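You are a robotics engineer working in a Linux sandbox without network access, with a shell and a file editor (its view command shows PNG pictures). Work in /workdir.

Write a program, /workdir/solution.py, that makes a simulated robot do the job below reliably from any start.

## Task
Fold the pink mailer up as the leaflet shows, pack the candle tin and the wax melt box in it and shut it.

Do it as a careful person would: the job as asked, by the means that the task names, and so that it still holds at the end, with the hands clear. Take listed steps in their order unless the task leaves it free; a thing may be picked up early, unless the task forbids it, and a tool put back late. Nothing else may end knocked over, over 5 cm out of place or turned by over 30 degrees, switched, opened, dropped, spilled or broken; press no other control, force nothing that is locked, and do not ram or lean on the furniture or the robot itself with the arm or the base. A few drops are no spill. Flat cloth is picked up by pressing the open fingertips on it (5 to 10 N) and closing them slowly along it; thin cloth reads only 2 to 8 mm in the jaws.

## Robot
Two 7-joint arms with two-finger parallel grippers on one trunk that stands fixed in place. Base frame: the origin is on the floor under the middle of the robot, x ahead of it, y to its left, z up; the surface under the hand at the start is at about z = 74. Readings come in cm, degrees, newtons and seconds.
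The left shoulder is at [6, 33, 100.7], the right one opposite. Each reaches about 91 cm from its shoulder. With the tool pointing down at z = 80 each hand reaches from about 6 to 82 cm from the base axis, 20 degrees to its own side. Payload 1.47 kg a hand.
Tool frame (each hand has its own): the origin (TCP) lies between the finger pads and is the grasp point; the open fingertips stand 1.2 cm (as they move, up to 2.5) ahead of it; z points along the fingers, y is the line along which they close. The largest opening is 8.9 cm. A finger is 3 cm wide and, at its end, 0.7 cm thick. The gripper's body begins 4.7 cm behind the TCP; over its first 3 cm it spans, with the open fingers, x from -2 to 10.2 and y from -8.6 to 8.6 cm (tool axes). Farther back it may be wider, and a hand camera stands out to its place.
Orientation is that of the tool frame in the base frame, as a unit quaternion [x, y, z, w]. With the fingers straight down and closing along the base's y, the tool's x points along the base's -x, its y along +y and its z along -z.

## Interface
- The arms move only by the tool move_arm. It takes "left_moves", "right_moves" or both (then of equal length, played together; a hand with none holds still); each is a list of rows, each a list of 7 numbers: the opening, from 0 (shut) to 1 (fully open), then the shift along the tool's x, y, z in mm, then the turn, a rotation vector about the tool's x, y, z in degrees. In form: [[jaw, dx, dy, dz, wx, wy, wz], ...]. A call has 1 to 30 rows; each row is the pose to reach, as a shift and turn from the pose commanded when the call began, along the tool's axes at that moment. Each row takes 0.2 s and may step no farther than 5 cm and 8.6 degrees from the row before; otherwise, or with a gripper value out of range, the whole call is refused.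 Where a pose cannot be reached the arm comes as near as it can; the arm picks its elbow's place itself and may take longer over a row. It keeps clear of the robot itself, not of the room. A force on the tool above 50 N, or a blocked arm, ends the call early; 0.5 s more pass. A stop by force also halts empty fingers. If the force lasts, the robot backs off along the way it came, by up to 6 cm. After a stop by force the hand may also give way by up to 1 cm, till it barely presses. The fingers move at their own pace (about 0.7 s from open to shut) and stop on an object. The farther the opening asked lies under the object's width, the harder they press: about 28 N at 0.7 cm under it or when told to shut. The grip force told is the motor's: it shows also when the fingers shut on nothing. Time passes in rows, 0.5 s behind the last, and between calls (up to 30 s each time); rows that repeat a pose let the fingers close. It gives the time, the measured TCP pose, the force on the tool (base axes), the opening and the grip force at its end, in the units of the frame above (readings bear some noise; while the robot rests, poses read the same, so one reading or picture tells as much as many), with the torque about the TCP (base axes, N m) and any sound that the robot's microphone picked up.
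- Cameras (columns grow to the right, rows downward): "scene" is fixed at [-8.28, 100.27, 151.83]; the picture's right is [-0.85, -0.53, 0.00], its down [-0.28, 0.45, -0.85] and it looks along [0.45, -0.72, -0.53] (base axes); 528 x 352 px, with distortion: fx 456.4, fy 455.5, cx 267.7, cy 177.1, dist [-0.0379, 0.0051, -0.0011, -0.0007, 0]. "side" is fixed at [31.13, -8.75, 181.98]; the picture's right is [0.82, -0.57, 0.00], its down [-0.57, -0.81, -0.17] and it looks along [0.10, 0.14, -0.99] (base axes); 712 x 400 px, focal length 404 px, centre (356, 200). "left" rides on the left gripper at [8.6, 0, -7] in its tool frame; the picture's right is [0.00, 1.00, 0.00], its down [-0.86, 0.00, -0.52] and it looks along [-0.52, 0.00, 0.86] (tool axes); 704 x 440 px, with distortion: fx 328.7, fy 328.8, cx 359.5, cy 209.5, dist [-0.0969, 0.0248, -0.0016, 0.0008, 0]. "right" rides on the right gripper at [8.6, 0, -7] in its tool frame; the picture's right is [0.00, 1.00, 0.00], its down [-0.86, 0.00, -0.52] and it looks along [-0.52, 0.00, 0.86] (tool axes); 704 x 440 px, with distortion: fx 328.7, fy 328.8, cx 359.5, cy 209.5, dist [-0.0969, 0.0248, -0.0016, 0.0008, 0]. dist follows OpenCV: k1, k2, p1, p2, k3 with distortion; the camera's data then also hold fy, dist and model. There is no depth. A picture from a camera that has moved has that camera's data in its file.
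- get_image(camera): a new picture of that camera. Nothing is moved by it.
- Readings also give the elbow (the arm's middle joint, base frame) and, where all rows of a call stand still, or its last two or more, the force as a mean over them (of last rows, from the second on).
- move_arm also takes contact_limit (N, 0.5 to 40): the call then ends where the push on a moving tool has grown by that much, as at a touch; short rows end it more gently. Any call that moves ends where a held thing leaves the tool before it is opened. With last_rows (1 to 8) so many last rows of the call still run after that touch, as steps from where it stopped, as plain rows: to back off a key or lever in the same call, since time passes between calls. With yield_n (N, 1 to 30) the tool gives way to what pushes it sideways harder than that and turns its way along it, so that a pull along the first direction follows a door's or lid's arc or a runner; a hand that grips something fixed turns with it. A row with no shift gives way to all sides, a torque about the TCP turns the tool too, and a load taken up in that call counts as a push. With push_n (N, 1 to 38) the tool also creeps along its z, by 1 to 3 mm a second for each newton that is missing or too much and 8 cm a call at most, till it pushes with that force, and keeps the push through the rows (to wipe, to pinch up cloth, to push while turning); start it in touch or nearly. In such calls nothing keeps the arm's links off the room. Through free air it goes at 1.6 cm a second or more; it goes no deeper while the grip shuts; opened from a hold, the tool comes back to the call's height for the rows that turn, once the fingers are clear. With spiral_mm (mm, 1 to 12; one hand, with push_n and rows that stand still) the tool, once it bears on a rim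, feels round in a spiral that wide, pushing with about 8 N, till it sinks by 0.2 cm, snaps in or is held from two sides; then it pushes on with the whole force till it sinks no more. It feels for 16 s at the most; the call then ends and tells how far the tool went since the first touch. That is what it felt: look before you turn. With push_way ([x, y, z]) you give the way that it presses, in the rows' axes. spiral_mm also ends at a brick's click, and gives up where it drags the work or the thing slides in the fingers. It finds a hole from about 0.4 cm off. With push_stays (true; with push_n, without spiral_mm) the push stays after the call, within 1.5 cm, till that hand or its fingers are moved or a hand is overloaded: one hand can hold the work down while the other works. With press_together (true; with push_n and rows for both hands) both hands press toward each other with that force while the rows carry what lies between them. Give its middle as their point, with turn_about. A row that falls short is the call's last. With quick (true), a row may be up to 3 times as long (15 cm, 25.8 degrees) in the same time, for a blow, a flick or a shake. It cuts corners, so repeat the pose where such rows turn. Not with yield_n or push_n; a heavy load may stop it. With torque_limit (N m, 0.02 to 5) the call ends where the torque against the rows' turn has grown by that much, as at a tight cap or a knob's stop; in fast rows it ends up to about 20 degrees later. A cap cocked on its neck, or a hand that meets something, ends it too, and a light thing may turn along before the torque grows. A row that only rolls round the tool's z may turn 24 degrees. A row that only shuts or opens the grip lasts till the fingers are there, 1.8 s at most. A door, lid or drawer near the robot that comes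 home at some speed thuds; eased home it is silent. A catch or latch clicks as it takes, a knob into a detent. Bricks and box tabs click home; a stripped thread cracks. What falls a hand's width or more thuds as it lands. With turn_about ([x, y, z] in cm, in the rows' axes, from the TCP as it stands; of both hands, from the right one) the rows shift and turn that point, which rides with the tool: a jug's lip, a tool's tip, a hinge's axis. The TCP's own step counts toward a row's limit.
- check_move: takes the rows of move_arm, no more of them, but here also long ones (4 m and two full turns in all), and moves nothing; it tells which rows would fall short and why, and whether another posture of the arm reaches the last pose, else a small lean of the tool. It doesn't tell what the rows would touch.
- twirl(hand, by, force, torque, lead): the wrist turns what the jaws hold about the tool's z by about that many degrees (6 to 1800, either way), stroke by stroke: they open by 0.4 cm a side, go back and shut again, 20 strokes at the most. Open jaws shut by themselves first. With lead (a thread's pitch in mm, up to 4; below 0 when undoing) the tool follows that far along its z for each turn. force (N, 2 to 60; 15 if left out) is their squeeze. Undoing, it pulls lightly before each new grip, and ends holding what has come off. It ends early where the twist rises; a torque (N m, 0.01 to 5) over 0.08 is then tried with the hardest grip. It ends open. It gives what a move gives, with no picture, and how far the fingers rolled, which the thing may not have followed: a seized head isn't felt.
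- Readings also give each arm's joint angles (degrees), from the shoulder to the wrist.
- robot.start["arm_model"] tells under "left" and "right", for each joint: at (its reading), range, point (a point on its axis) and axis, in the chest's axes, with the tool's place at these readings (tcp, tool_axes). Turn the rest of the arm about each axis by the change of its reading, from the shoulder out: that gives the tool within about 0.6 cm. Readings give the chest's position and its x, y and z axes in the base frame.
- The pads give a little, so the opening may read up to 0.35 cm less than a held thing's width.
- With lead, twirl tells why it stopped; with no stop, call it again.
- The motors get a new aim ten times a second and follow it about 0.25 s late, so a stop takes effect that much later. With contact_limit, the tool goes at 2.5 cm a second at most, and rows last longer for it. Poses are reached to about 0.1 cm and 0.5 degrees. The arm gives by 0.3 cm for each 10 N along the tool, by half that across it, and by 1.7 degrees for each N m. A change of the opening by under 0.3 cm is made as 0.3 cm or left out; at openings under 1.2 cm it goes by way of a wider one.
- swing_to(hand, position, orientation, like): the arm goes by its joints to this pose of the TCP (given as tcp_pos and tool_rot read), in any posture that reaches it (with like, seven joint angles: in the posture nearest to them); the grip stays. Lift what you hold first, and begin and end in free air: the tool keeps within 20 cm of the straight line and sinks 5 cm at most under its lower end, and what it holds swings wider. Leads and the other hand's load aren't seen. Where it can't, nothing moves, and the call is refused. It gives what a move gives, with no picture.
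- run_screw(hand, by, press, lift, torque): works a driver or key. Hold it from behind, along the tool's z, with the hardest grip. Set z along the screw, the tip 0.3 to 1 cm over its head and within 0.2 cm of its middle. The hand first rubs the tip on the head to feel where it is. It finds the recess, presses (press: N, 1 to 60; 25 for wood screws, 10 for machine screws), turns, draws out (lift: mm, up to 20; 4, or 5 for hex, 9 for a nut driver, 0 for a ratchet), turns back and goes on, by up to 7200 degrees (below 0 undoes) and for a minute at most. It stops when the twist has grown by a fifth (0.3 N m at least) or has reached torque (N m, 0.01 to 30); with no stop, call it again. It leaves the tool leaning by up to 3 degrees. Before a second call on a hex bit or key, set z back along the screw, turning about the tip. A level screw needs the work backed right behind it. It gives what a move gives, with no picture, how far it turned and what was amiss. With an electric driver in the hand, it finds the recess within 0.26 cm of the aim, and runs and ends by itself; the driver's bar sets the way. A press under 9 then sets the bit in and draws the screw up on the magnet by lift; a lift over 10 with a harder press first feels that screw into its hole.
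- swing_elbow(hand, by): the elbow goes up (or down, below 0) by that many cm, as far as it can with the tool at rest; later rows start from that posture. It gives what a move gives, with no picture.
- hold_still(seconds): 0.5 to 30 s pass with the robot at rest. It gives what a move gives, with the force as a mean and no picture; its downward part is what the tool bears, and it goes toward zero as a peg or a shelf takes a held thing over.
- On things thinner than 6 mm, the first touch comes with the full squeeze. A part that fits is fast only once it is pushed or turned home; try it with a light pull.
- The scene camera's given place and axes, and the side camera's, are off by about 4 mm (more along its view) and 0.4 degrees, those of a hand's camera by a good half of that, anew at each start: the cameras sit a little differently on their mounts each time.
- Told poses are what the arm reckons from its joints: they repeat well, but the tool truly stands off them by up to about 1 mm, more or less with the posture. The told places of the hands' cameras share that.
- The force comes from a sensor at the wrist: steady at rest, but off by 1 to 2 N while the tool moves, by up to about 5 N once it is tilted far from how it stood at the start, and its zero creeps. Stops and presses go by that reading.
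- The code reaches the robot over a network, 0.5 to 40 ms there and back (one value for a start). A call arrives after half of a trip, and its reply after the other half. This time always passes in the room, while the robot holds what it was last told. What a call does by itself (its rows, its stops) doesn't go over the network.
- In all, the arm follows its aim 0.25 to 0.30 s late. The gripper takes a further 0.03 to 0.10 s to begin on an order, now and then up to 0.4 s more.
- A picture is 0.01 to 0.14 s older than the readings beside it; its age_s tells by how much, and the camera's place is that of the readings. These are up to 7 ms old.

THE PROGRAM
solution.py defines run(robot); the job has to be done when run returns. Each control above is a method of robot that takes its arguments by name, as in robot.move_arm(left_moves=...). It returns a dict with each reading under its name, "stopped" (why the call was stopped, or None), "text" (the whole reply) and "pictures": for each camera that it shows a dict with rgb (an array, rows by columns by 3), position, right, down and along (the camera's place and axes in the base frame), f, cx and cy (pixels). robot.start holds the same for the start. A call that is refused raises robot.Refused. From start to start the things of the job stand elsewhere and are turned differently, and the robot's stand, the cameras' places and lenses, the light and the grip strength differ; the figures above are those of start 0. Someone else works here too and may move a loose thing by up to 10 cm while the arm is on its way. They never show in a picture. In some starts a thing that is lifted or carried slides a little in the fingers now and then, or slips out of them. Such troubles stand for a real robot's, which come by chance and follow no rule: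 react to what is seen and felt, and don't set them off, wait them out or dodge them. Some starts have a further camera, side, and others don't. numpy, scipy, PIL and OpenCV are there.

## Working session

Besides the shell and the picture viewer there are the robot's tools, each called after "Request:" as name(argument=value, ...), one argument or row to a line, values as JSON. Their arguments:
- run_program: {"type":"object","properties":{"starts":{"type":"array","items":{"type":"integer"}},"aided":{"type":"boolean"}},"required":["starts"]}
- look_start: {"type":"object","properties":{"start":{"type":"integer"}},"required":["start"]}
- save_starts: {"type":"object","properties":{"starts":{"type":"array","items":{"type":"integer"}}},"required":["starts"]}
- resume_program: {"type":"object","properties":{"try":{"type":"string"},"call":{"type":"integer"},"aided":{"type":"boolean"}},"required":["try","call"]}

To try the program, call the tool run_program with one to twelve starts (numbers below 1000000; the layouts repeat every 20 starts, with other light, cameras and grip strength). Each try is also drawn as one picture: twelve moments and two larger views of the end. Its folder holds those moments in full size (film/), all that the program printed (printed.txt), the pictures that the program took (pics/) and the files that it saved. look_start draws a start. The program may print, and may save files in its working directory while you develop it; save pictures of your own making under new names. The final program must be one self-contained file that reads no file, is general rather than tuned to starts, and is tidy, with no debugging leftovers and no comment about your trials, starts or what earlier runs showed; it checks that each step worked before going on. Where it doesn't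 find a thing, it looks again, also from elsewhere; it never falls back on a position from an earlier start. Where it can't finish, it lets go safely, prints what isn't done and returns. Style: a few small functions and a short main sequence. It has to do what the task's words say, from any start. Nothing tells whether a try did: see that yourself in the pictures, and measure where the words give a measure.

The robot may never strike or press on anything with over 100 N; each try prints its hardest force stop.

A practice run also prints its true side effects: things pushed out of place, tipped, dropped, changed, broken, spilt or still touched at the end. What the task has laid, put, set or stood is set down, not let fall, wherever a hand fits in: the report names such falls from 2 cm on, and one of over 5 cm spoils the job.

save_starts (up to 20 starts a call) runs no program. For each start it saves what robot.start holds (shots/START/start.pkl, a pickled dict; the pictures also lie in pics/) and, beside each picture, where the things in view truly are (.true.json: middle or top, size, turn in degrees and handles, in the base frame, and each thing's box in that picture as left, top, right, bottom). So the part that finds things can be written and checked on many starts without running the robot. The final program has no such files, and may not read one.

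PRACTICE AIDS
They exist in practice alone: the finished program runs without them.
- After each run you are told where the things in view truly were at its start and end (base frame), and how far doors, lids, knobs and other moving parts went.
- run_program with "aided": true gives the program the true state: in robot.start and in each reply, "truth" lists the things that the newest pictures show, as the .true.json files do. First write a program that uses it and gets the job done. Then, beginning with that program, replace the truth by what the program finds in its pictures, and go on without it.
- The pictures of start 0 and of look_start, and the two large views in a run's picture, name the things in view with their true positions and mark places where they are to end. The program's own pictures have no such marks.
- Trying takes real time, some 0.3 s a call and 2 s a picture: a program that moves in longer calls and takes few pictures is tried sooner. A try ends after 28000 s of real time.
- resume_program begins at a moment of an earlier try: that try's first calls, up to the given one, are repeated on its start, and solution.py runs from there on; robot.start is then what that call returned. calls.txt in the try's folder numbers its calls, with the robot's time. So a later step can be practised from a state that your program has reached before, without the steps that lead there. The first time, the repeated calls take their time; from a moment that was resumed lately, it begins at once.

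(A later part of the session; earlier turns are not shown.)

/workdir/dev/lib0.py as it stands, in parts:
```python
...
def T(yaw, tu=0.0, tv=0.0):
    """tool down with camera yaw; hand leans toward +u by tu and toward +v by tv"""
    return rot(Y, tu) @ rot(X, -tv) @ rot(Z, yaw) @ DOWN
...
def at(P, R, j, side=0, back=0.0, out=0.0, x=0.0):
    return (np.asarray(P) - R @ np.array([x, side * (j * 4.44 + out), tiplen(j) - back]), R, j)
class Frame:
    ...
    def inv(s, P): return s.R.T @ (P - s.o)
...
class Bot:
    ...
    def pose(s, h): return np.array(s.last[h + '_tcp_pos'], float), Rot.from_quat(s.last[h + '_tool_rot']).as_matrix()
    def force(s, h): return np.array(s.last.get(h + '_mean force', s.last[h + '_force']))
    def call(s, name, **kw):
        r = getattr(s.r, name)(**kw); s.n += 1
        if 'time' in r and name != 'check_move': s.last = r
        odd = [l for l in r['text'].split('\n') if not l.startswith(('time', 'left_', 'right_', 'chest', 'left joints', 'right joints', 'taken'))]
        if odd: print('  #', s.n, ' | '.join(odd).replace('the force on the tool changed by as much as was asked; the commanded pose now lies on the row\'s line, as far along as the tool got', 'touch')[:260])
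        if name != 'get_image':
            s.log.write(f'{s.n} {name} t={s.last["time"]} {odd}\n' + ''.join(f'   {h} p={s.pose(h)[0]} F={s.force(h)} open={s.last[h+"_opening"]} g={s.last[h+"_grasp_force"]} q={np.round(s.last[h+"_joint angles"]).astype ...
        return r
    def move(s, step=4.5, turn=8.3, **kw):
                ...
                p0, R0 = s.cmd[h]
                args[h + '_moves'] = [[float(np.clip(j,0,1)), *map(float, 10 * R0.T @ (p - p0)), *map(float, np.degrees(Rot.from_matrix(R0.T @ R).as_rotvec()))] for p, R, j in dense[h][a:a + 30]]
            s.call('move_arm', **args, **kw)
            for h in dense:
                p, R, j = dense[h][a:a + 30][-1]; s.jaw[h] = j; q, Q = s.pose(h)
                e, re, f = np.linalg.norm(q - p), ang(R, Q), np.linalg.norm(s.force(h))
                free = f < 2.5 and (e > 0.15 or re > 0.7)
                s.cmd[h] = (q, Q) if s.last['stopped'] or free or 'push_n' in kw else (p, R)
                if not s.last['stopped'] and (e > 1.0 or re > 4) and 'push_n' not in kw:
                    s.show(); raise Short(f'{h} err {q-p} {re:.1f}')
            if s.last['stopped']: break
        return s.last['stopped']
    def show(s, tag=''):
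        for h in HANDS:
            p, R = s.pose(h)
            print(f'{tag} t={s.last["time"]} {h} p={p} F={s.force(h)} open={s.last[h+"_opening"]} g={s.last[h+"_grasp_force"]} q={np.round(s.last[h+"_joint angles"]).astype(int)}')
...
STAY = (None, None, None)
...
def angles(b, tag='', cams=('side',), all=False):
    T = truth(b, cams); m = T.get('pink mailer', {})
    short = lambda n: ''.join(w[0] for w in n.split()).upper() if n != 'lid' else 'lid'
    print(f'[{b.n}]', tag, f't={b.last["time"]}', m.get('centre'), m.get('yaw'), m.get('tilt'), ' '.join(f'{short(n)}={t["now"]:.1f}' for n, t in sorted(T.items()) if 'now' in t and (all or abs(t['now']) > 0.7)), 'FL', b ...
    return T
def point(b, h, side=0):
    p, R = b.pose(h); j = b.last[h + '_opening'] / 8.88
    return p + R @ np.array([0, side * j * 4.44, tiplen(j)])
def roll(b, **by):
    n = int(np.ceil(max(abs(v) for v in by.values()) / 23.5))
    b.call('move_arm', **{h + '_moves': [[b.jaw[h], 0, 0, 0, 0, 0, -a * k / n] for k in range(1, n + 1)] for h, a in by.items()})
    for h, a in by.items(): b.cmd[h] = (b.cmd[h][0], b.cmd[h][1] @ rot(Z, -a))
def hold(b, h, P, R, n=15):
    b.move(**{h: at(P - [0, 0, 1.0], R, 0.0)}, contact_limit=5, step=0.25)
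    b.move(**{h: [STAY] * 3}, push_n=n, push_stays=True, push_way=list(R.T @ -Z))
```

Request:
resume_program(
  try="runs/009_start9",
  call=5,
  aided=true,
)

```text
start 9: the program ran to its end; ended at 23 s after 8 calls; force stops 0; side effects: mailer is still touched; picture: runs/010_start9/film.png
truly, at the start (base frame, cm): pink mailer middle [39.6, 17.5, 74.1], turned -87.0 degrees; candle tin middle [43.9, -16.3, 75.3], turned 21.0 degrees; pink mailer inside top [40.0, 17.5, 74.3], turned -87.0 degrees; wax melt box middle [65.0, -4.6, 75.0], turned -135.0 degrees; pink mailer right inner wall middle [40.7, -2.8, 74.1], turned to 0.0 degrees (shut 90.0, open 0.0); pink mailer left outer wall middle [38.9, 30.2, 74.1], turned to -0.0 degrees (shut 90.0, open 0.0); pink mailer right wall top middle [40.5, 0.9, 74.1], turned to 0.0 degrees (shut 90.0, open 0.0); pink mailer left wall top middle [38.7, 34.0, 74.1], turned to 0.0 degrees (shut 90.0, open 0.0); red pillar candle middle [35.9, -34.0, 77.5], turned 90.0 degrees; pink mailer left front ear middle [30.0, 28.5, 74.1], turned to -0.0 degrees (shut 90.0, open 0.0); pink mailer left back ear middle [47.9, 29.5, 74.1], turned to 0.0 degrees (shut 90.0, open 0.0); pink mailer front wall middle [30.5, 17.0, 74.1], turned to 0.0 degrees (shut 90.0, open 0.0); pink mailer back wall middle [48.7, 18.0, 74.1], turned to -0.0 degrees (shut 90.0, open 0.0); pink mailer left inner wall middle [38.5, 37.7, 74.1], turned to 0.0 degrees (shut 90.0, open 0.0); pink mailer right outer wall middle [40.3, 4.7, 74.1], turned to -0.0 degrees (shut 90.0, open 0.0); pink mailer right back ear middle [49.2, 6.5, 74.1], turned to 0.0 degrees (shut 90.0, open 0.0)
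truly, at the end (base frame, cm): pink mailer middle [39.9, 17.5, 74.1], turned -86.0 degrees; candle tin middle [43.9, -16.3, 75.3], turned 21.0 degrees; pink mailer inside top [40.3, 17.5, 74.3], turned -86.0 degrees; wax melt box middle [65.0, -4.6, 75.0], turned -135.0 degrees; pink mailer left outer wall middle [39.0, 30.2, 74.2], turned to 0.1 degrees (shut 90.0, open 0.0); pink mailer left back ear middle [48.1, 29.6, 74.2], turned to 0.1 degrees (shut 90.0, open 0.0); pink mailer left wall top middle [38.8, 34.0, 74.2], turned to -0.0 degrees (shut 90.0, open 0.0); pink mailer front wall middle [30.8, 16.8, 74.2], turned to 0.9 degrees (shut 90.0, open 0.0); pink mailer right front ear middle [31.7, 5.4, 74.2], turned to 0.0 degrees (shut 90.0, open 0.0); pink mailer back wall middle [49.0, 18.1, 74.1], turned to 0.0 degrees (shut 90.0, open 0.0); pink mailer left front ear middle [30.2, 28.3, 74.2], turned to 0.0 degrees (shut 90.0, open 0.0); pink mailer left inner wall middle [38.5, 37.7, 74.2], turned to -0.0 degrees (shut 90.0, open 0.0); pink mailer right outer wall middle [40.8, 4.7, 74.2], turned to -0.0 degrees (shut 90.0, open 0.0); pink mailer right wall top middle [41.0, 0.9, 74.2], turned to -0.0 degrees (shut 90.0, open 0.0); pink mailer left lid wing middle [57.1, 29.4, 74.2], turned to 0.0 degrees (shut 90.0, open 0.0); pink mailer lid middle [57.9, 18.7, 74.2], turned to -0.0 degrees (shut 90.0, open 0.0)
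truly, parts that move: pink mailer right inner wall turns from 90 (shut) to 0 (open) degrees: 0 at the start, 0 to 0 on the way, 0 at the end; pink mailer left outer wall turns from 90 (shut) to 0 (open) degrees: -0 at the start, -0 to 0.1 on the way, 0.1 at the end; pink mailer right wall top turns from 90 (shut) to 0 (open) degrees: 0 at the start, 0 to 0 on the way, -0 at the end; pink mailer left wall top turns from 90 (shut) to 0 (open) degrees: 0 at the start, 0 to 0 on the way, -0 at the end; pink mailer left front ear turns from 90 (shut) to 0 (open) degrees: -0 at the start, -0 to -0 on the way, 0 at the end; pink mailer left back ear turns from 90 (shut) to 0 (open) degrees: 0 at the start, 0 to 0.1 on the way, 0.1 at the end; pink mailer front wall turns from 90 (shut) to 0 (open) degrees: 0 at the start, 0 to 0.9 on the way, 0.9 at the end; pink mailer back wall turns from 90 (shut) to 0 (open) degrees: -0 at the start, -0 to -0 on the way, 0 at the end
  # 2 stopped in row 7 (right hand): touch
table [-13.09  -4.97  -0.02] [ 0.2 -0.1  0.7]
  # 3 stopped in row 8 (right hand): touch
edge [-12.27  -5.08  -0.  ] [-0.9 -0.6  0.5]
[-12.32  -4.97   0.  ] [-1.8 -1.2  0.8]
20 [-11.74  -4.94   2.16] [ 0.1  0.1 -0.1]
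40 [-10.63  -4.95   4.14] [0.1 0.1 0.2]
60 [-8.9  -4.97  5.6 ] [0.  0.1 0.2]
[8] up t=22.7 [39.9, 17.5, 74.1] -86.0 0 FW=0.9 FL [-2.1  0.7 14.1] FR [0.  0.1 0.2]
```

```bash
cd /workdir
cat > dev/e1.py <<'EOF'
def run(robot):
    b = Bot(robot)
    roll(b, left=270, right=-270)
    M = Frame(39.6, 17.5, 3)
    Rl = M.R @ T(270, 15, 15)
    R = M.R @ T(90, -4.5, 0); j = 0.65; s = 1; v = -3.5
    b.move(left=at(M(4, v, 6), Rl, 0.0), right=at(M(-13.1, v, 6), R, j, s))
    b.move(left=at(M(4, v, 1.2), Rl, 0.0), right=at(M(-13.1, v, 0.6), R, j, s))
    hold(b, 'left', M(4, v, 0.5), Rl); b.show()
    b.move(right=at(M(-13.1, v, -0.4), R, j, s), contact_limit=4, step=0.15)
    P = M.inv(point(b, 'right', s)); print('table', P, b.force('right')); h0 = P[2] - 0.02
    b.move(right=at(M(-12.0, v, h0), R, j, s), contact_limit=5, step=0.15)
    P = M.inv(point(b, 'right', s)); print('edge', P, b.force('right'))
    arc = lambda a, r: M(-5.65 - r * np.cos(np.radians(a)), v, h0 + r * np.sin(np.radians(a)))
    r0 = -5.65 - P[0] - 0.14
    b.move(right=[at(arc(0, r0), R, j, s)] * 2); print(M.inv(point(b, 'right', s)), b.force('right'))
    for a0 in (0, 20, 40):
        b.move(right=[at(arc(a, r0), R, j, s) for a in range(a0 + 4, a0 + 21, 4)])
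        print(a0 + 20, M.inv(point(b, 'right', s)), b.force('right'))
    Tr = angles(b, 'up', ('right',))
    if Tr['front wall']['now'] < 30: return
    b.move(right=[at(arc(60, r0 + 0.5), R, j, s), at(arc(50, r0 + 1), R, j, s), at(arc(30, r0 + 1), R, j, s)])
    angles(b, 'released', ('right',)); j = 0.3; v = -6.5
    for top in (90, 110, 135):
        b.move(right=[at(arc(a, 5.5), M.R @ T(90, -max(20, 50 - a / 2), -10), j, s) for a in range(30 if top == 90 else 70, top + 1, 5)] + [STAY] * 2)
        angles(b, f'at {top}', ('right',))
        b.move(right=[at(arc(a, 5.5), M.R @ T(90, -max(20, 50 - a / 2), -10), j, s) for a in np.linspace(top, 55, 5)] + [STAY] * 2)
        angles(b, f'released', ('right',))
    b.call('hold_still', seconds=5)
    angles(b, f'later', ('right',))
EOF
cat dev/lib0.py dev/e1.py > solution.py
```

```text
(no output)
```

Request:
run_program(
  starts=[9],
  aided=true,
)

```text
start 9: the program ran to its end; ended at 20 s after 12 calls; force stops 0; side effects: mailer is still touched; picture: runs/011_start9/film.png
truly, at the start (base frame, cm): pink mailer middle [39.6, 17.5, 74.1], turned -87.0 degrees; candle tin middle [43.9, -16.3, 75.3], turned 21.0 degrees; pink mailer inside top [40.0, 17.5, 74.3], turned -87.0 degrees; wax melt box middle [65.0, -4.6, 75.0], turned -135.0 degrees; pink mailer right inner wall middle [40.7, -2.8, 74.1], turned to 0.0 degrees (shut 90.0, open 0.0); pink mailer left outer wall middle [38.9, 30.2, 74.1], turned to -0.0 degrees (shut 90.0, open 0.0); pink mailer right wall top middle [40.5, 0.9, 74.1], turned to 0.0 degrees (shut 90.0, open 0.0); pink mailer left wall top middle [38.7, 34.0, 74.1], turned to 0.0 degrees (shut 90.0, open 0.0); red pillar candle middle [35.9, -34.0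, 77.5], turned 90.0 degrees; pink mailer left front ear middle [30.0, 28.5, 74.1], turned to -0.0 degrees (shut 90.0, open 0.0); pink mailer left back ear middle [47.9, 29.5, 74.1], turned to 0.0 degrees (shut 90.0, open 0.0); pink mailer front wall middle [30.5, 17.0, 74.1], turned to 0.0 degrees (shut 90.0, open 0.0); pink mailer back wall middle [48.7, 18.0, 74.1], turned to -0.0 degrees (shut 90.0, open 0.0); pink mailer left inner wall middle [38.5, 37.7, 74.1], turned to 0.0 degrees (shut 90.0, open 0.0); pink mailer right outer wall middle [40.3, 4.7, 74.1], turned to -0.0 degrees (shut 90.0, open 0.0); pink mailer right back ear middle [49.2, 6.5, 74.1], turned to 0.0 degrees (shut 90.0, open 0.0)
truly, at the end (base frame, cm): pink mailer middle [39.8, 17.4, 74.1], turned -87.0 degrees; candle tin middle [43.9, -16.3, 75.3], turned 21.0 degrees; pink mailer inside top [40.2, 17.5, 74.3], turned -87.0 degrees; wax melt box middle [65.0, -4.6, 75.0], turned -135.0 degrees; pink mailer back wall middle [48.9, 18.0, 74.1], turned to 0.0 degrees (shut 90.0, open 0.0); pink mailer front wall middle [30.8, 16.9, 74.2], turned to 0.7 degrees (shut 90.0, open 0.0); pink mailer right back ear middle [49.4, 6.5, 74.2], turned to 0.0 degrees (shut 90.0, open 0.0); pink mailer right outer wall middle [40.6, 4.7, 74.1], turned to 0.0 degrees (shut 90.0, open 0.0); pink mailer right front ear middle [31.5, 5.4, 74.2], turned to 0.0 degrees (shut 90.0, open 0.0); pink mailer lid middle [57.8, 18.5, 74.2], turned to -0.0 degrees (shut 90.0, open 0.0); pink mailer right wall top middle [40.8, 0.9, 74.2], turned to -0.0 degrees (shut 90.0, open 0.0); pink mailer left back ear middle [48.1, 29.4, 74.2], turned to 0.0 degrees (shut 90.0, open 0.0); pink mailer right lid wing middle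 [58.4, 7.7, 74.2], turned to 0.0 degrees (shut 90.0, open 0.0); pink mailer left outer wall middle [39.1, 30.2, 74.2], turned to 0.0 degrees (shut 90.0, open 0.0); pink mailer left front ear middle [30.2, 28.4, 74.2], turned to 0.0 degrees (shut 90.0, open 0.0); pink mailer right inner wall middle [41.0, -2.8, 74.2], turned to -0.0 degrees (shut 90.0, open 0.0)
truly, parts that move: pink mailer right inner wall turns from 90 (shut) to 0 (open) degrees: 0 at the start, 0 to 0 on the way, -0 at the end; pink mailer left outer wall turns from 90 (shut) to 0 (open) degrees: -0 at the start, -0 to -0 on the way, 0 at the end; pink mailer right wall top turns from 90 (shut) to 0 (open) degrees: 0 at the start, 0 to 0 on the way, -0 at the end; pink mailer left wall top turns from 90 (shut) to 0 (open) degrees: 0 at the start, 0 to 0 on the way, 0 at the end; pink mailer left front ear turns from 90 (shut) to 0 (open) degrees: -0 at the start, -0 to -0 on the way, 0 at the end; pink mailer left back ear turns from 90 (shut) to 0 (open) degrees: 0 at the start, 0 to 0 on the way, 0 at the end; pink mailer front wall turns from 90 (shut) to 0 (open) degrees: 0 at the start, 0 to 0.7 on the way, 0.7 at the end; pink mailer back wall turns from 90 (shut) to 0 (open) degrees: -0 at the start, -0 to -0 on the way, 0 at the end
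  # 4 stopped in row 5 (left hand): touch
 t=9.3 left p=[44.35 14.86 76.9 ] F=[-4.49  1.27 12.77] open=0.0 g=22.5 q=[  6  18  12 130  23  43  94]
 t=9.3 right p=[29.36 13.4  76.99] F=[0.11 0.12 0.27] open=5.82 g=0.2 q=[ 68  26  -3 119  -5  33 156]
  # 6 stopped in row 6 (right hand): touch
table [-13.16  -3.48  -0.01] [0.4 0.1 0.3]
  # 7 stopped in row 8 (right hand): touch
edge [-12.29  -3.59  -0.02] [-0.9  0.5  0.1]
[-12.31  -3.58  -0.01] [-2.7 -1.5  1.3]
20 [-11.75  -3.46   2.21] [0.1 0.1 0.1]
40 [-10.69  -3.44   4.23] [ 0.1  0.  -0.1]
60 [-8.9  -3.5   5.62] [0.  0.  0.1]
[12] up t=19.4 [39.8, 17.4, 74.1] -87.0 0  FL [-3.3  2.1 15.7] FR [0.  0.  0.1]
```

```bash
cd /workdir; cat > dev/e1.py <<'EOF'
def run(robot):
    b = Bot(robot)
    M = Frame(39.6, 17.5, 3)
    Rl = M.R @ T(270, 15, 15)
    R = M.R @ T(90, -4.5, 0); j = 0.65; s = 1; v = -3.5; b.jaw['right'] = j
    b.move(left=[STAY] * 3, push_n=25, push_stays=True, push_way=list(Rl.T @ -Z)); b.show()
    b.move(right=at(M(-13.1, v, -0.4), R, j, s), contact_limit=4, step=0.15)
    P = M.inv(point(b, 'right', s)); print('table', P, b.force('right')); h0 = P[2] - 0.02
    for u in np.arange(-12.4, -11.0, 0.15):
        b.move(right=[at(M(u, v, h0), R, j, s)] * 2)
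        print(round(u, 2), M.inv(point(b, 'right', s)), b.force('right'), M.inv(point(b, 'left')), b.force('left'))
        if b.force('right')[0] < -7: break
    P = M.inv(point(b, 'right', s)); hinge = P[0] + 6.85; r0 = hinge - u
    arc = lambda a, r: M(hinge - r * np.cos(np.radians(a)), v, h0 + r * np.sin(np.radians(a)))
    for a0 in (0, 10, 20, 30, 40, 50):
        b.move(right=[at(arc(a, r0), R, j, s) for a in (a0 + 3, a0 + 6, a0 + 10, a0 + 10)])
        print(a0 + 10, M.inv(point(b, 'right', s)), b.force('right'))
    Tr = angles(b, 'up', ('right',))
    if Tr['front wall']['now'] < 30: return
    b.move(right=[at(arc(60, r0 + 0.8), R, j, s), at(arc(50, r0 + 1.5), R, j, s), at(arc(30, r0 + 1.5), R, j, s)])
    angles(b, 'released', ('right',)); j = 0.3; v = -6.5
    for top in (90, 110, 135):
        b.move(right=[at(arc(a, 5.5), M.R @ T(90, -max(20, 50 - a / 2), -10), j, s) for a in range(30 if top == 90 else 70, top + 1, 5)] + [STAY] * 2)
        angles(b, f'at {top}', ('right',))
        b.move(right=[at(arc(a, 5.5), M.R @ T(90, -max(20, 50 - a / 2), -10), j, s) for a in np.linspace(top, 55, 5)] + [STAY] * 2)
        angles(b, f'released', ('right',))
    b.call('hold_still', seconds=5)
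    angles(b, f'later', ('right',))
EOF
cat dev/lib0.py dev/e1.py > solution.py
```

```text
(no output)
```

Request:
resume_program(
  try="runs/011_start9",
  call=4,
  aided=true,
)

```text
start 9: the program ran to its end; ended at 27 s after 15 calls; force stops 0; side effects: mailer is still touched; picture: runs/012_start9/film.png
truly, at the start (base frame, cm): pink mailer middle [39.6, 17.5, 74.1], turned -87.0 degrees; candle tin middle [43.9, -16.3, 75.3], turned 21.0 degrees; pink mailer inside top [40.0, 17.5, 74.3], turned -87.0 degrees; wax melt box middle [65.0, -4.6, 75.0], turned -135.0 degrees; pink mailer right inner wall middle [40.7, -2.8, 74.1], turned to 0.0 degrees (shut 90.0, open 0.0); pink mailer left outer wall middle [38.9, 30.2, 74.1], turned to -0.0 degrees (shut 90.0, open 0.0); pink mailer right wall top middle [40.5, 0.9, 74.1], turned to 0.0 degrees (shut 90.0, open 0.0); pink mailer left wall top middle [38.7, 34.0, 74.1], turned to 0.0 degrees (shut 90.0, open 0.0); red pillar candle middle [35.9, -34.0, 77.5], turned 90.0 degrees; pink mailer left front ear middle [30.0, 28.5, 74.1], turned to -0.0 degrees (shut 90.0, open 0.0); pink mailer left back ear middle [47.9, 29.5, 74.1], turned to 0.0 degrees (shut 90.0, open 0.0); pink mailer front wall middle [30.5, 17.0, 74.1], turned to 0.0 degrees (shut 90.0, open 0.0); pink mailer back wall middle [48.7, 18.0, 74.1], turned to -0.0 degrees (shut 90.0, open 0.0); pink mailer left inner wall middle [38.5, 37.7, 74.1], turned to 0.0 degrees (shut 90.0, open 0.0); pink mailer right outer wall middle [40.3, 4.7, 74.1], turned to -0.0 degrees (shut 90.0, open 0.0); pink mailer right back ear middle [49.2, 6.5, 74.1], turned to 0.0 degrees (shut 90.0, open 0.0)
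truly, at the end (base frame, cm): pink mailer middle [40.2, 17.5, 74.1], turned -87.0 degrees; candle tin middle [43.9, -16.3, 75.3], turned 21.0 degrees; pink mailer inside top [40.6, 17.5, 74.3], turned -87.0 degrees; wax melt box middle [65.0, -4.6, 75.0], turned -135.0 degrees; pink mailer back wall middle [49.3, 17.9, 74.1], turned to 0.0 degrees (shut 90.0, open 0.0); pink mailer front wall middle [31.2, 17.0, 74.4], turned to 4.6 degrees (shut 90.0, open 0.0); pink mailer right back ear middle [49.7, 6.4, 74.2], turned to 0.1 degrees (shut 90.0, open 0.0); pink mailer right outer wall middle [40.9, 4.7, 74.2], turned to 0.2 degrees (shut 90.0, open 0.0); pink mailer right front ear middle [31.9, 5.5, 74.4], turned to 0.0 degrees (shut 90.0, open 0.0); pink mailer lid middle [58.2, 18.4, 74.2], turned to -0.0 degrees (shut 90.0, open 0.0); pink mailer right wall top middle [41.1, 0.9, 74.2], turned to -0.0 degrees (shut 90.0, open 0.0); pink mailer left back ear middle [48.6, 29.4, 74.2], turned to 0.0 degrees (shut 90.0, open 0.0); pink mailer right lid wing middle [58.8, 7.6, 74.2], turned to 0.0 degrees (shut 90.0, open 0.0); pink mailer left outer wall middle [39.6, 30.2, 74.2], turned to 0.1 degrees (shut 90.0, open 0.0); pink mailer left front ear middle [30.7, 28.5, 74.4], turned to -0.0 degrees (shut 90.0, open 0.0); pink mailer right inner wall middle [41.2, -2.8, 74.2], turned to -0.0 degrees (shut 90.0, open 0.0)
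truly, parts that move: pink mailer right inner wall turns from 90 (shut) to 0 (open) degrees: 0 at the start, 0 to 0 on the way, -0 at the end; pink mailer left outer wall turns from 90 (shut) to 0 (open) degrees: -0 at the start, -0 to 0.1 on the way, 0.1 at the end; pink mailer right wall top turns from 90 (shut) to 0 (open) degrees: 0 at the start, 0 to 0 on the way, -0 at the end; pink mailer left wall top turns from 90 (shut) to 0 (open) degrees: 0 at the start, 0 to 0 on the way, 0 at the end; pink mailer left front ear turns from 90 (shut) to 0 (open) degrees: -0 at the start, -0 to -0 on the way, -0 at the end; pink mailer left back ear turns from 90 (shut) to 0 (open) degrees: 0 at the start, 0 to 0 on the way, 0 at the end; pink mailer front wall turns from 90 (shut) to 0 (open) degrees: 0 at the start, 0 to 24 on the way, 4.6 at the end; pink mailer back wall turns from 90 (shut) to 0 (open) degrees: -0 at the start, -0 to 1 on the way, 0 at the end
 t=9.3 left p=[44.35 14.87 76.88] F=[-7.37  2.28 20.04] open=0.0 g=22.1 q=[  6  19  11 130  23  43  94]
 t=9.3 right p=[29.35 13.39 77.  ] F=[0.11 0.12 0.27] open=5.82 g=0.1 q=[ 68  26  -3 119  -5  33 156]
  # 2 stopped in row 7 (right hand): touch
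table [-13.2   -3.52  -0.02] [ 0.1 -0.2  0.3]
-12.4 [-12.43  -3.51  -0.  ] [-2.  -0.6  0.3] [ 4.11 -3.52  0.62] [-7.7  2.2 23.9]
-12.25 [-12.39  -3.48  -0.  ] [-2.9 -1.1  0.2] [ 4.14 -3.52  0.62] [-6.9  2.  23.7]
-12.1 [-12.31  -3.46  -0.  ] [-3.7 -0.6  0.3] [ 4.25 -3.54  0.6 ] [-6.5  2.  25.1]
-11.95 [-12.18  -3.44   0.  ] [-5.  -1.6  0.4] [ 4.37 -3.52  0.61] [-4.6  1.5 23.9]
-11.8 [-12.13  -3.43  -0.01] [-6.4 -2.2  1.2] [ 4.41 -3.53  0.61] [-3.9  1.4 23.4]
-11.65 [-12.09  -3.43  -0.02] [-7.7 -1.8  1. ] [ 4.45 -3.55  0.6 ] [-3.6  2.4 25.1]
10 [-11.97  -3.48   0.96] [-6.6 -1.4 -1.2]
20 [-11.76  -3.52   1.97] [-6.7 -1.3 -1.8]
30 [-11.27  -3.48   3.05] [-7.  -1.6 -0.7]
40 [-10.06  -3.51   4.12] [-0.1  0.1  0.1]
50 [-9.3  -3.49  4.91] [ 0.1  0.1 -0.1]
60 [-8.37 -3.45  5.53] [0.1 0.2 0.1]
[15] up t=26.5 [40.2, 17.5, 74.1] -87.0 0 FW=4.6 FL [-1.2  1.8 25.3] FR [0.1 0.2 0.1]
```

```bash
cd /workdir
cat > dev/e1.py <<'EOF'
def run(robot):
    b = Bot(robot)
    M = Frame(39.6, 17.5, 3)
    Rl = M.R @ T(270, 15, 15)
    R = M.R @ T(90, -4.5, 0); j = 0.65; s = 1; v = -3.5; b.jaw['right'] = j
    b.move(left=[STAY] * 3, push_n=25, push_stays=True, push_way=list(Rl.T @ -Z))
    b.move(right=at(M(-13.1, v, -0.4), R, j, s), contact_limit=4, step=0.15)
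    P = M.inv(point(b, 'right', s)); h0 = P[2] - 0.05
    arc = lambda a, r, k=0: M(-5.65 - (r - 1.2 * k) * np.cos(np.radians(a)), v, h0 + (r - 0.4 * k) * np.sin(np.radians(a)))
    b.move(right=[at(arc(0, 6.87, 1), R, j, s)] * 2, step=0.6)
    print(M.inv(point(b, 'right', s)), b.force('right'), M.inv(point(b, 'left')), b.force('left'))
    b.move(right=[at(arc(a, 6.87, 1), R, j, s) for a in (6, 15, 25, 35, 45, 55)])
    print(M.inv(point(b, 'right', s)), b.force('right'), M.inv(point(b, 'left')), b.force('left'))
    Tr = angles(b, 'up', ('right',))
    if Tr['front wall']['now'] < 20: return
    b.move(right=[at(arc(55, 7.5), R, j, s), at(arc(45, 8), R, j, s), at(arc(15, 8), R, j, s)])
    angles(b, 'released', ('right',)); j = 0.3; v = -6.5
    for top in (90, 110, 135):
        b.move(right=[at(arc(a, 5.5), M.R @ T(90, -max(20, 50 - a / 2), -10), j, s) for a in range(10 if top == 90 else 60, top + 1, 5)] + [STAY] * 2)
        angles(b, f'at {top}', ('right',))
        b.move(right=[at(arc(a, 5.5), M.R @ T(90, -max(20, 50 - a / 2), -10), j, s) for a in np.linspace(top, 45, 5)] + [STAY] * 2)
        angles(b, f'released', ('right',))
    b.call('hold_still', seconds=5)
    angles(b, f'later', ('right',))
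EOF
cat dev/lib0.py dev/e1.py > solution.py
```

```text
(no output)
```

Request:
resume_program(
  try="runs/011_start9",
  call=4,
  aided=true,
)

```text
start 9: the program ran to its end; ended at 15 s after 5 calls; force stops 0; side effects: mailer is still touched; picture: runs/013_start9/film.png
truly, at the start (base frame, cm): pink mailer middle [39.6, 17.5, 74.1], turned -87.0 degrees; candle tin middle [43.9, -16.3, 75.3], turned 21.0 degrees; pink mailer inside top [40.0, 17.5, 74.3], turned -87.0 degrees; wax melt box middle [65.0, -4.6, 75.0], turned -135.0 degrees; pink mailer right inner wall middle [40.7, -2.8, 74.1], turned to 0.0 degrees (shut 90.0, open 0.0); pink mailer left outer wall middle [38.9, 30.2, 74.1], turned to -0.0 degrees (shut 90.0, open 0.0); pink mailer right wall top middle [40.5, 0.9, 74.1], turned to 0.0 degrees (shut 90.0, open 0.0); pink mailer left wall top middle [38.7, 34.0, 74.1], turned to 0.0 degrees (shut 90.0, open 0.0); red pillar candle middle [35.9, -34.0, 77.5], turned 90.0 degrees; pink mailer left front ear middle [30.0, 28.5, 74.1], turned to -0.0 degrees (shut 90.0, open 0.0); pink mailer left back ear middle [47.9, 29.5, 74.1], turned to 0.0 degrees (shut 90.0, open 0.0); pink mailer front wall middle [30.5, 17.0, 74.1], turned to 0.0 degrees (shut 90.0, open 0.0); pink mailer back wall middle [48.7, 18.0, 74.1], turned to -0.0 degrees (shut 90.0, open 0.0); pink mailer left inner wall middle [38.5, 37.7, 74.1], turned to 0.0 degrees (shut 90.0, open 0.0); pink mailer right outer wall middle [40.3, 4.7, 74.1], turned to -0.0 degrees (shut 90.0, open 0.0); pink mailer right back ear middle [49.2, 6.5, 74.1], turned to 0.0 degrees (shut 90.0, open 0.0)
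truly, at the end (base frame, cm): pink mailer middle [40.3, 17.4, 74.1], turned -87.0 degrees; candle tin middle [43.9, -16.3, 75.3], turned 21.0 degrees; pink mailer inside top [40.7, 17.5, 74.3], turned -87.0 degrees; wax melt box middle [65.0, -4.6, 75.0], turned -135.0 degrees; pink mailer back wall middle [49.4, 18.0, 74.1], turned to 0.0 degrees (shut 90.0, open 0.0); pink mailer front wall middle [31.2, 16.9, 74.5], turned to 5.5 degrees (shut 90.0, open 0.0); pink mailer right back ear middle [49.9, 6.5, 74.2], turned to 0.1 degrees (shut 90.0, open 0.0); pink mailer right front ear middle [32.0, 5.4, 74.5], turned to -0.0 degrees (shut 90.0, open 0.0); pink mailer right outer wall middle [41.0, 4.7, 74.2], turned to 0.2 degrees (shut 90.0, open 0.0); pink mailer lid middle [58.3, 18.5, 74.2], turned to 0.0 degrees (shut 90.0, open 0.0); pink mailer right wall top middle [41.2, 0.9, 74.2], turned to -0.0 degrees (shut 90.0, open 0.0); pink mailer left back ear middle [48.6, 29.4, 74.2], turned to 0.0 degrees (shut 90.0, open 0.0); pink mailer right lid wing middle [58.9, 7.7, 74.2], turned to 0.0 degrees (shut 90.0, open 0.0); pink mailer left outer wall middle [39.5, 30.2, 74.2], turned to 0.0 degrees (shut 90.0, open 0.0); pink mailer left front ear middle [30.7, 28.4, 74.5], turned to -0.0 degrees (shut 90.0, open 0.0); pink mailer right inner wall middle [41.4, -2.8, 74.2], turned to -0.0 degrees (shut 90.0, open 0.0)
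truly, parts that move: pink mailer right inner wall turns from 90 (shut) to 0 (open) degrees: 0 at the start, 0 to 0 on the way, -0 at the end; pink mailer left outer wall turns from 90 (shut) to 0 (open) degrees: -0 at the start, -0 to -0 on the way, 0 at the end; pink mailer right wall top turns from 90 (shut) to 0 (open) degrees: 0 at the start, 0 to 0 on the way, -0 at the end; pink mailer left wall top turns from 90 (shut) to 0 (open) degrees: 0 at the start, 0 to 0 on the way, 0 at the end; pink mailer left front ear turns from 90 (shut) to 0 (open) degrees: -0 at the start, -0 to -0 on the way, -0 at the end; pink mailer left back ear turns from 90 (shut) to 0 (open) degrees: 0 at the start, 0 to 0 on the way, 0 at the end; pink mailer front wall turns from 90 (shut) to 0 (open) degrees: 0 at the start, 0 to 5.5 on the way, 5.5 at the end; pink mailer back wall turns from 90 (shut) to 0 (open) degrees: -0 at the start, -0 to -0 on the way, 0 at the end
  # 2 stopped in row 7 (right hand): touch
[-12.    -3.47  -0.02] [-7.4 -1.3  2.3] [ 4.45 -3.52  0.62] [-4.1  3.1 25.8]
[-8.87 -3.56  5.19] [0.2 0.2 0. ] [ 4.65 -3.56  0.63] [-1.6  2.2 24.2]
[5] up t=14.6 [40.3, 17.4, 74.1] -87.0 0 FW=5.5 FL [-1.6  2.2 24.2] FR [0.2 0.2 0. ]
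```

```bash
cd /workdir; cat > dev/e1.py <<'EOF'
def run(robot):
    b = Bot(robot)
    M = Frame(39.6, 17.5, 3)
    Rl = M.R @ T(270, 15, 15)
    R = M.R @ T(90, -4.5, 0); j = 0.65; s = 1; v = -3.5; b.jaw['right'] = j
    pl = b.cmd['left'][0]
    def st(t): print(t, M.inv(point(b, 'right', s)), b.force('right'), M.inv(point(b, 'left')), b.force('left'))
    b.move(right=at(M(-13.1, v, -0.4), R, j, s), contact_limit=4, step=0.15)
    P = M.inv(point(b, 'right', s)); h0 = P[2] - 0.05
    b.move(left=[(pl + [-0.5, 0.15, -0.8], None, None)] * 2); st('hold')
    arc = lambda a, r, k=0: M(-5.65 - (r - 0.95 * k) * np.cos(np.radians(a)), v, h0 + (r - 0.45 * k) * np.sin(np.radians(a)))
    b.move(right=[at(arc(0, 6.87, 1), R, j, s)] * 2, left=[(pl + [-0.9, 0.15, -0.8], None, None)] * 2, step=0.6); st('push')
    for aa in [(6, 15), (20, 25), (30, 35), (40, 45), (50, 55)]:
        b.move(right=[at(arc(a, 6.87, 1), R, j, s) for a in aa]); st(aa[1])
    Tr = angles(b, 'up', ('right',))
    if Tr['front wall']['now'] < 20: return
    b.move(right=[at(arc(55, 7.5), R, j, s), at(arc(45, 8), R, j, s), at(arc(15, 8), R, j, s)], left=(pl + [-0.5, 0.15, -0.8], None, None))
    angles(b, 'released', ('right',)); j = 0.3; v = -6.5
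    for top in (90, 110, 135):
        b.move(right=[at(arc(a, 5.5), M.R @ T(90, -max(20, 50 - a / 2), -10), j, s) for a in range(10 if top == 90 else 60, top + 1, 5)] + [STAY] * 2)
        angles(b, f'at {top}', ('right',))
        b.move(right=[at(arc(a, 5.5), M.R @ T(90, -max(20, 50 - a / 2), -10), j, s) for a in np.linspace(top, 45, 5)] + [STAY] * 2)
        angles(b, f'released', ('right',))
    b.call('hold_still', seconds=5)
    angles(b, f'later', ('right',))
EOF
cat dev/lib0.py dev/e1.py > solution.py
```

```text
(no output)
```

Request:
resume_program(
  try="runs/011_start9",
  call=4,
  aided=true,
)

```text
start 9: the program crashed; ended at 13 s after 3 calls; force stops 0; side effects: mailer is still touched; mailer front is still touched; picture: runs/014_start9/film.png
truly, at the start (base frame, cm): pink mailer middle [39.6, 17.5, 74.1], turned -87.0 degrees; candle tin middle [43.9, -16.3, 75.3], turned 21.0 degrees; pink mailer inside top [40.0, 17.5, 74.3], turned -87.0 degrees; wax melt box middle [65.0, -4.6, 75.0], turned -135.0 degrees; pink mailer right inner wall middle [40.7, -2.8, 74.1], turned to 0.0 degrees (shut 90.0, open 0.0); pink mailer left outer wall middle [38.9, 30.2, 74.1], turned to -0.0 degrees (shut 90.0, open 0.0); pink mailer right wall top middle [40.5, 0.9, 74.1], turned to 0.0 degrees (shut 90.0, open 0.0); pink mailer left wall top middle [38.7, 34.0, 74.1], turned to 0.0 degrees (shut 90.0, open 0.0); red pillar candle middle [35.9, -34.0, 77.5], turned 90.0 degrees; pink mailer left front ear middle [30.0, 28.5, 74.1], turned to -0.0 degrees (shut 90.0, open 0.0); pink mailer left back ear middle [47.9, 29.5, 74.1], turned to 0.0 degrees (shut 90.0, open 0.0); pink mailer front wall middle [30.5, 17.0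, 74.1], turned to 0.0 degrees (shut 90.0, open 0.0); pink mailer back wall middle [48.7, 18.0, 74.1], turned to -0.0 degrees (shut 90.0, open 0.0); pink mailer left inner wall middle [38.5, 37.7, 74.1], turned to 0.0 degrees (shut 90.0, open 0.0); pink mailer right outer wall middle [40.3, 4.7, 74.1], turned to -0.0 degrees (shut 90.0, open 0.0); pink mailer right back ear middle [49.2, 6.5, 74.1], turned to 0.0 degrees (shut 90.0, open 0.0)
truly, at the end (base frame, cm): pink mailer middle [39.6, 17.5, 74.1], turned -87.0 degrees; candle tin middle [43.9, -16.3, 75.3], turned 21.0 degrees; pink mailer inside top [40.0, 17.5, 74.3], turned -87.0 degrees; wax melt box middle [65.0, -4.6, 75.0], turned -135.0 degrees; pink mailer front wall middle [30.6, 17.0, 74.1], turned to -0.0 degrees (shut 90.0, open 0.0); pink mailer back wall middle [48.7, 18.0, 74.1], turned to 0.0 degrees (shut 90.0, open 0.0); pink mailer right front ear middle [31.3, 5.5, 74.1], turned to 0.0 degrees (shut 90.0, open 0.0); pink mailer right back ear middle [49.2, 6.5, 74.1], turned to 0.0 degrees (shut 90.0, open 0.0); pink mailer right outer wall middle [40.3, 4.7, 74.2], turned to 0.0 degrees (shut 90.0, open 0.0); pink mailer lid middle [57.6, 18.5, 74.2], turned to -0.0 degrees (shut 90.0, open 0.0); pink mailer right wall top middle [40.5, 0.9, 74.2], turned to -0.0 degrees (shut 90.0, open 0.0); pink mailer left front ear middle [30.0, 28.5, 74.2], turned to -0.0 degrees (shut 90.0, open 0.0); pink mailer left back ear middle [47.9, 29.5, 74.1], turned to 0.0 degrees (shut 90.0, open 0.0); pink mailer right lid wing middle [58.2, 7.7, 74.2], turned to 0.0 degrees (shut 90.0, open 0.0); pink mailer left outer wall middle [38.9, 30.3, 74.1], turned to 0.0 degrees (shut 90.0, open 0.0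); pink mailer right inner wall middle [40.7, -2.8, 74.2], turned to -0.0 degrees (shut 90.0, open 0.0)
truly, parts that move: pink mailer right inner wall turns from 90 (shut) to 0 (open) degrees: 0 at the start, 0 to 0 on the way, -0 at the end; pink mailer left outer wall turns from 90 (shut) to 0 (open) degrees: -0 at the start, -0 to -0 on the way, 0 at the end; pink mailer right wall top turns from 90 (shut) to 0 (open) degrees: 0 at the start, 0 to 0 on the way, -0 at the end; pink mailer left wall top turns from 90 (shut) to 0 (open) degrees: 0 at the start, 0 to 0 on the way, 0 at the end; pink mailer left front ear turns from 90 (shut) to 0 (open) degrees: -0 at the start, -0 to -0 on the way, -0 at the end; pink mailer left back ear turns from 90 (shut) to 0 (open) degrees: 0 at the start, 0 to 0 on the way, 0 at the end; pink mailer front wall turns from 90 (shut) to 0 (open) degrees: 0 at the start, 0 to 0 on the way, -0 at the end; pink mailer back wall turns from 90 (shut) to 0 (open) degrees: -0 at the start, -0 to -0 on the way, 0 at the end
  # 1 stopped in row 7 (right hand): touch
hold [-13.1   -3.51  -0.  ] [0.1 0.2 0.5] [ 3.97 -3.49  0.63] [ 2.2 -2.  11.8]
 t=12.5 left p=[44.11 14.96 76.95] F=[ 5.3 -1.4  9.7] open=0.0 g=22.9 q=[  6  17  12 132  24  41  93]
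 t=12.5 right p=[30.16 13.53 76.29] F=[-9.3 -2.9  2.8] open=6.02 g=5.2 q=[ 66  27  -2 118  -4  34 154]
Traceback (most recent call last):
  File "solution.py", line 108, in run
    b.move(right=[at(arc(0, 6.87, 1), R, j, s)] * 2, left=[(pl + [-0.9, 0.15, -0.8], None, None)] * 2, step=0.6); st('push')
    ~~~~~~^^^^^^^^^^^^^^^^^^^^^^^^^^^^^^^^^^^^^^^^^^^^^^^^^^^^^^^^^^^^^^^^^^^^^^^^^^^^^^^^^^^^^^^^^^^^^^^^^^^^^^
  File "solution.py", line 65, in move
    s.show(); raise Short(f'{h} err {q-p} {re:.1f}')
              ^^^^^^^^^^^^^^^^^^^^^^^^^^^^^^^^^^^^^^
<run_path>.Short: left err [ 0.68 -0.07  0.74] 1.1
```

```bash
cd /workdir; python3 - <<'EOF'
s=open('dev/lib0.py').read()
s=s.replace("(e > 1.0 or re > 4) and","(e > 1.0 + 0.1 * f or re > 4) and")
open('dev/lib0.py','w').write(s)
EOF
cat > dev/e1.py <<'EOF'
import pickle
def run(robot):
    b = Bot(robot); D = []
    M = Frame(39.6, 17.5, 3)
    R = M.R @ T(90, -4.5, 0); j = 0.65; s = 1; v = -3.5; b.jaw['right'] = j
    pl = b.cmd['left'][0]
    b.move(right=at(M(-13.5, v, -0.4), R, j, s), contact_limit=4, step=0.15)
    pr = b.cmd['right'][0]
    for d in [(0,0,-.3),(0,0,-.6),(-.3,0,-.6),(0,0,-.6),(.3,0,-.6),(0,0,-.6),(0,.3,-.6),(0,-.3,-.6),(0,0,-.6),(0,0,-.9),(-.4,0,-.9),(0,0,-.3),(0,0,0.2)]:
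        b.move(left=[(pl + d, None, None)] * 2, right=[(pr + d, None, None)] * 2)
        print(d, *[f'{h} d={b.pose(h)[0] - p0 - d} r={np.degrees(Rot.from_matrix(b.pose(h)[1] @ b.cmd[h][1].T).as_rotvec())} F={b.force(h)}' for h, p0 in (('left', pl), ('right', pr))])
        D.append(({k: v for k, v in b.last.items() if k not in ('pictures', 'truth')}, {'left': pl + d, 'right': pr + d}))
    pickle.dump(D, open('cal.pkl', 'wb'))
EOF
cat dev/lib0.py dev/e1.py > solution.py
```

```text
(no output)
```

Request:
resume_program(
  try="runs/011_start9",
  call=4,
)

```text
start 9: the program ran to its end; ended at 23 s after 14 calls; force stops 0; side effects: none; picture: runs/015_start9/film.png
truly, at the start (base frame, cm): pink mailer middle [39.6, 17.5, 74.1], turned -87.0 degrees; candle tin middle [43.9, -16.3, 75.3], turned 21.0 degrees; pink mailer inside top [40.0, 17.5, 74.3], turned -87.0 degrees; wax melt box middle [65.0, -4.6, 75.0], turned -135.0 degrees; pink mailer right inner wall middle [40.7, -2.8, 74.1], turned to 0.0 degrees (shut 90.0, open 0.0); pink mailer left outer wall middle [38.9, 30.2, 74.1], turned to -0.0 degrees (shut 90.0, open 0.0); pink mailer right wall top middle [40.5, 0.9, 74.1], turned to 0.0 degrees (shut 90.0, open 0.0); pink mailer left wall top middle [38.7, 34.0, 74.1], turned to 0.0 degrees (shut 90.0, open 0.0); red pillar candle middle [35.9, -34.0, 77.5], turned 90.0 degrees; pink mailer left front ear middle [30.0, 28.5, 74.1], turned to -0.0 degrees (shut 90.0, open 0.0); pink mailer left back ear middle [47.9, 29.5, 74.1], turned to 0.0 degrees (shut 90.0, open 0.0); pink mailer front wall middle [30.5, 17.0, 74.1], turned to 0.0 degrees (shut 90.0, open 0.0); pink mailer back wall middle [48.7, 18.0,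 74.1], turned to -0.0 degrees (shut 90.0, open 0.0); pink mailer left inner wall middle [38.5, 37.7, 74.1], turned to 0.0 degrees (shut 90.0, open 0.0); pink mailer right outer wall middle [40.3, 4.7, 74.1], turned to -0.0 degrees (shut 90.0, open 0.0); pink mailer right back ear middle [49.2, 6.5, 74.1], turned to 0.0 degrees (shut 90.0, open 0.0)
truly, at the end (base frame, cm): pink mailer middle [39.7, 17.4, 74.1], turned -87.0 degrees; candle tin middle [43.9, -16.3, 75.3], turned 21.0 degrees; pink mailer inside top [40.1, 17.5, 74.3], turned -87.0 degrees; wax melt box middle [65.0, -4.6, 75.0], turned -135.0 degrees; pink mailer front wall middle [30.7, 16.9, 74.2], turned to 0.0 degrees (shut 90.0, open 0.0); pink mailer back wall middle [48.8, 17.9, 74.1], turned to 0.0 degrees (shut 90.0, open 0.0); pink mailer right front ear middle [31.4, 5.4, 74.2], turned to 0.0 degrees (shut 90.0, open 0.0); pink mailer right back ear middle [49.3, 6.4, 74.2], turned to 0.0 degrees (shut 90.0, open 0.0); pink mailer right outer wall middle [40.4, 4.7, 74.2], turned to 0.0 degrees (shut 90.0, open 0.0); pink mailer lid middle [57.8, 18.4, 74.1], turned to 0.0 degrees (shut 90.0, open 0.0); pink mailer right wall top middle [40.7, 0.9, 74.2], turned to -0.0 degrees (shut 90.0, open 0.0); pink mailer left front ear middle [30.2, 28.4, 74.2], turned to 0.0 degrees (shut 90.0, open 0.0); pink mailer left back ear middle [48.1, 29.4, 74.2], turned to 0.0 degrees (shut 90.0, open 0.0); pink mailer right lid wing middle [58.3, 7.7, 74.2], turned to 0.0 degrees (shut 90.0, open 0.0); pink mailer left outer wall middle [39.0, 30.2, 74.2], turned to 0.0 degrees (shut 90.0, open 0.0); pink mailer right inner wall middle [40.9, -2.8, 74.2], turned to -0.0 degrees (shut 90.0, open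 0.0)
truly, parts that move: pink mailer right inner wall turns from 90 (shut) to 0 (open) degrees: 0 at the start, 0 to 0 on the way, -0 at the end; pink mailer left outer wall turns from 90 (shut) to 0 (open) degrees: -0 at the start, -0 to -0 on the way, 0 at the end; pink mailer right wall top turns from 90 (shut) to 0 (open) degrees: 0 at the start, 0 to 0 on the way, -0 at the end; pink mailer left wall top turns from 90 (shut) to 0 (open) degrees: 0 at the start, 0 to 0 on the way, 0 at the end; pink mailer left front ear turns from 90 (shut) to 0 (open) degrees: -0 at the start, -0 to -0 on the way, 0 at the end; pink mailer left back ear turns from 90 (shut) to 0 (open) degrees: 0 at the start, 0 to 0 on the way, 0 at the end; pink mailer front wall turns from 90 (shut) to 0 (open) degrees: 0 at the start, 0 to 0 on the way, 0 at the end; pink mailer back wall turns from 90 (shut) to 0 (open) degrees: -0 at the start, -0 to -0 on the way, 0 at the end
  # 1 stopped in row 8 (right hand): touch
(0, 0, -0.3) left d=[0.01 0.   0.22] r=[0. 0. 0.] F=[-1.6  0.1  5.4] right d=[0.   0.   0.26] r=[0.15 0.33 0.01] F=[-0.2 -1.   5.4]
(0, 0, -0.6) left d=[ 0.01 -0.01  0.49] r=[0.18 0.03 0.14] F=[-4.3  1.3 12. ] right d=[-0.18  0.    0.44] r=[-0.02  0.65  0.16] F=[-2.3 -4.1  9.9]
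(-0.3, 0, -0.6) left d=[ 0.29 -0.01  0.5 ] r=[-0.04 -0.4   0.14] F=[ 0.7  0.6 10. ] right d=[-0.06  0.01  0.39] r=[0.06 0.41 0.17] F=[-1.5 -4.   9.5]
(0, 0, -0.6) left d=[ 0.02 -0.01  0.49] r=[0.18 0.01 0.06] F=[-4.1  1.1 12. ] right d=[-0.22 -0.02  0.41] r=[-0.03  0.64  0.25] F=[-2.6 -2.7  9.2]
(0.3, 0, -0.6) left d=[ 0.   -0.04  0.5 ] r=[0.1  0.08 0.06] F=[-5.6  1.1 12.4] right d=[-0.2   0.04  0.5 ] r=[-0.03  0.81  0.32] F=[-3.2 -4.2 11.8]
(0, 0, -0.6) left d=[ 0.28 -0.03  0.51] r=[-0.05 -0.24  0.12] F=[-1.2  0.4 10.3] right d=[-0.18 -0.01  0.43] r=[-0.03  0.64  0.25] F=[-2.4 -3.2  9.4]
(0, 0.3, -0.6) left d=[ 0.24 -0.27  0.51] r=[-0.32 -0.51 -0.05] F=[ 1.1 -3.8  8.7] right d=[-0.18 -0.09  0.38] r=[-0.11  0.56  0.32] F=[-2.5 -5.2  9.8]
(0, -0.3, -0.6) left d=[0.29 0.26 0.52] r=[ 0.21 -0.29  0.26] F=[-1.3  4.6 10.8] right d=[-0.15  0.32  0.44] r=[0.48 0.34 0.02] F=[-1.3  3.3  6. ]
(0, 0, -0.6) left d=[ 0.28 -0.03  0.53] r=[-0.05 -0.24  0.12] F=[-1.   0.4 10.2] right d=[-0.15  0.03  0.41] r=[-0.02  0.48  0.08] F=[-2.  -2.4  7.9]
(0, 0, -0.9) left d=[ 0.29 -0.04  0.81] r=[ 0.03 -0.32  0.12] F=[-3.2  1.  16.7] right d=[-0.15  0.02  0.63] r=[0.07 0.41 0.  ] F=[-3.8 -5.5 14.2]
(-0.4, 0, -0.9) left d=[ 0.66 -0.03  0.82] r=[ 0.06 -0.82  0.1 ] F=[ 2.8  0.6 14.3] right d=[0.18 0.04 0.63] r=[0.15 0.16 0.09] F=[-0.3 -4.3 13.3]
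(0, 0, -0.3) left d=[ 0.17 -0.03  0.26] r=[-0.07 -0.24  0.04] F=[ 0.8 -0.2  4.3] right d=[-0.02  0.04  0.17] r=[0.07 0.24 0.09] F=[ 0.3 -0.1  4. ]
(0, 0, 0.2) left d=[ 0.01 -0.01  0.01] r=[-0.08 -0.08  0.02] F=[ 0.1 -0.3 -0.1] right d=[-0.01 -0.06 -0.03] r=[-0.01  0.16  0.08] F=[ 0.2  0.2 -0.1]
```

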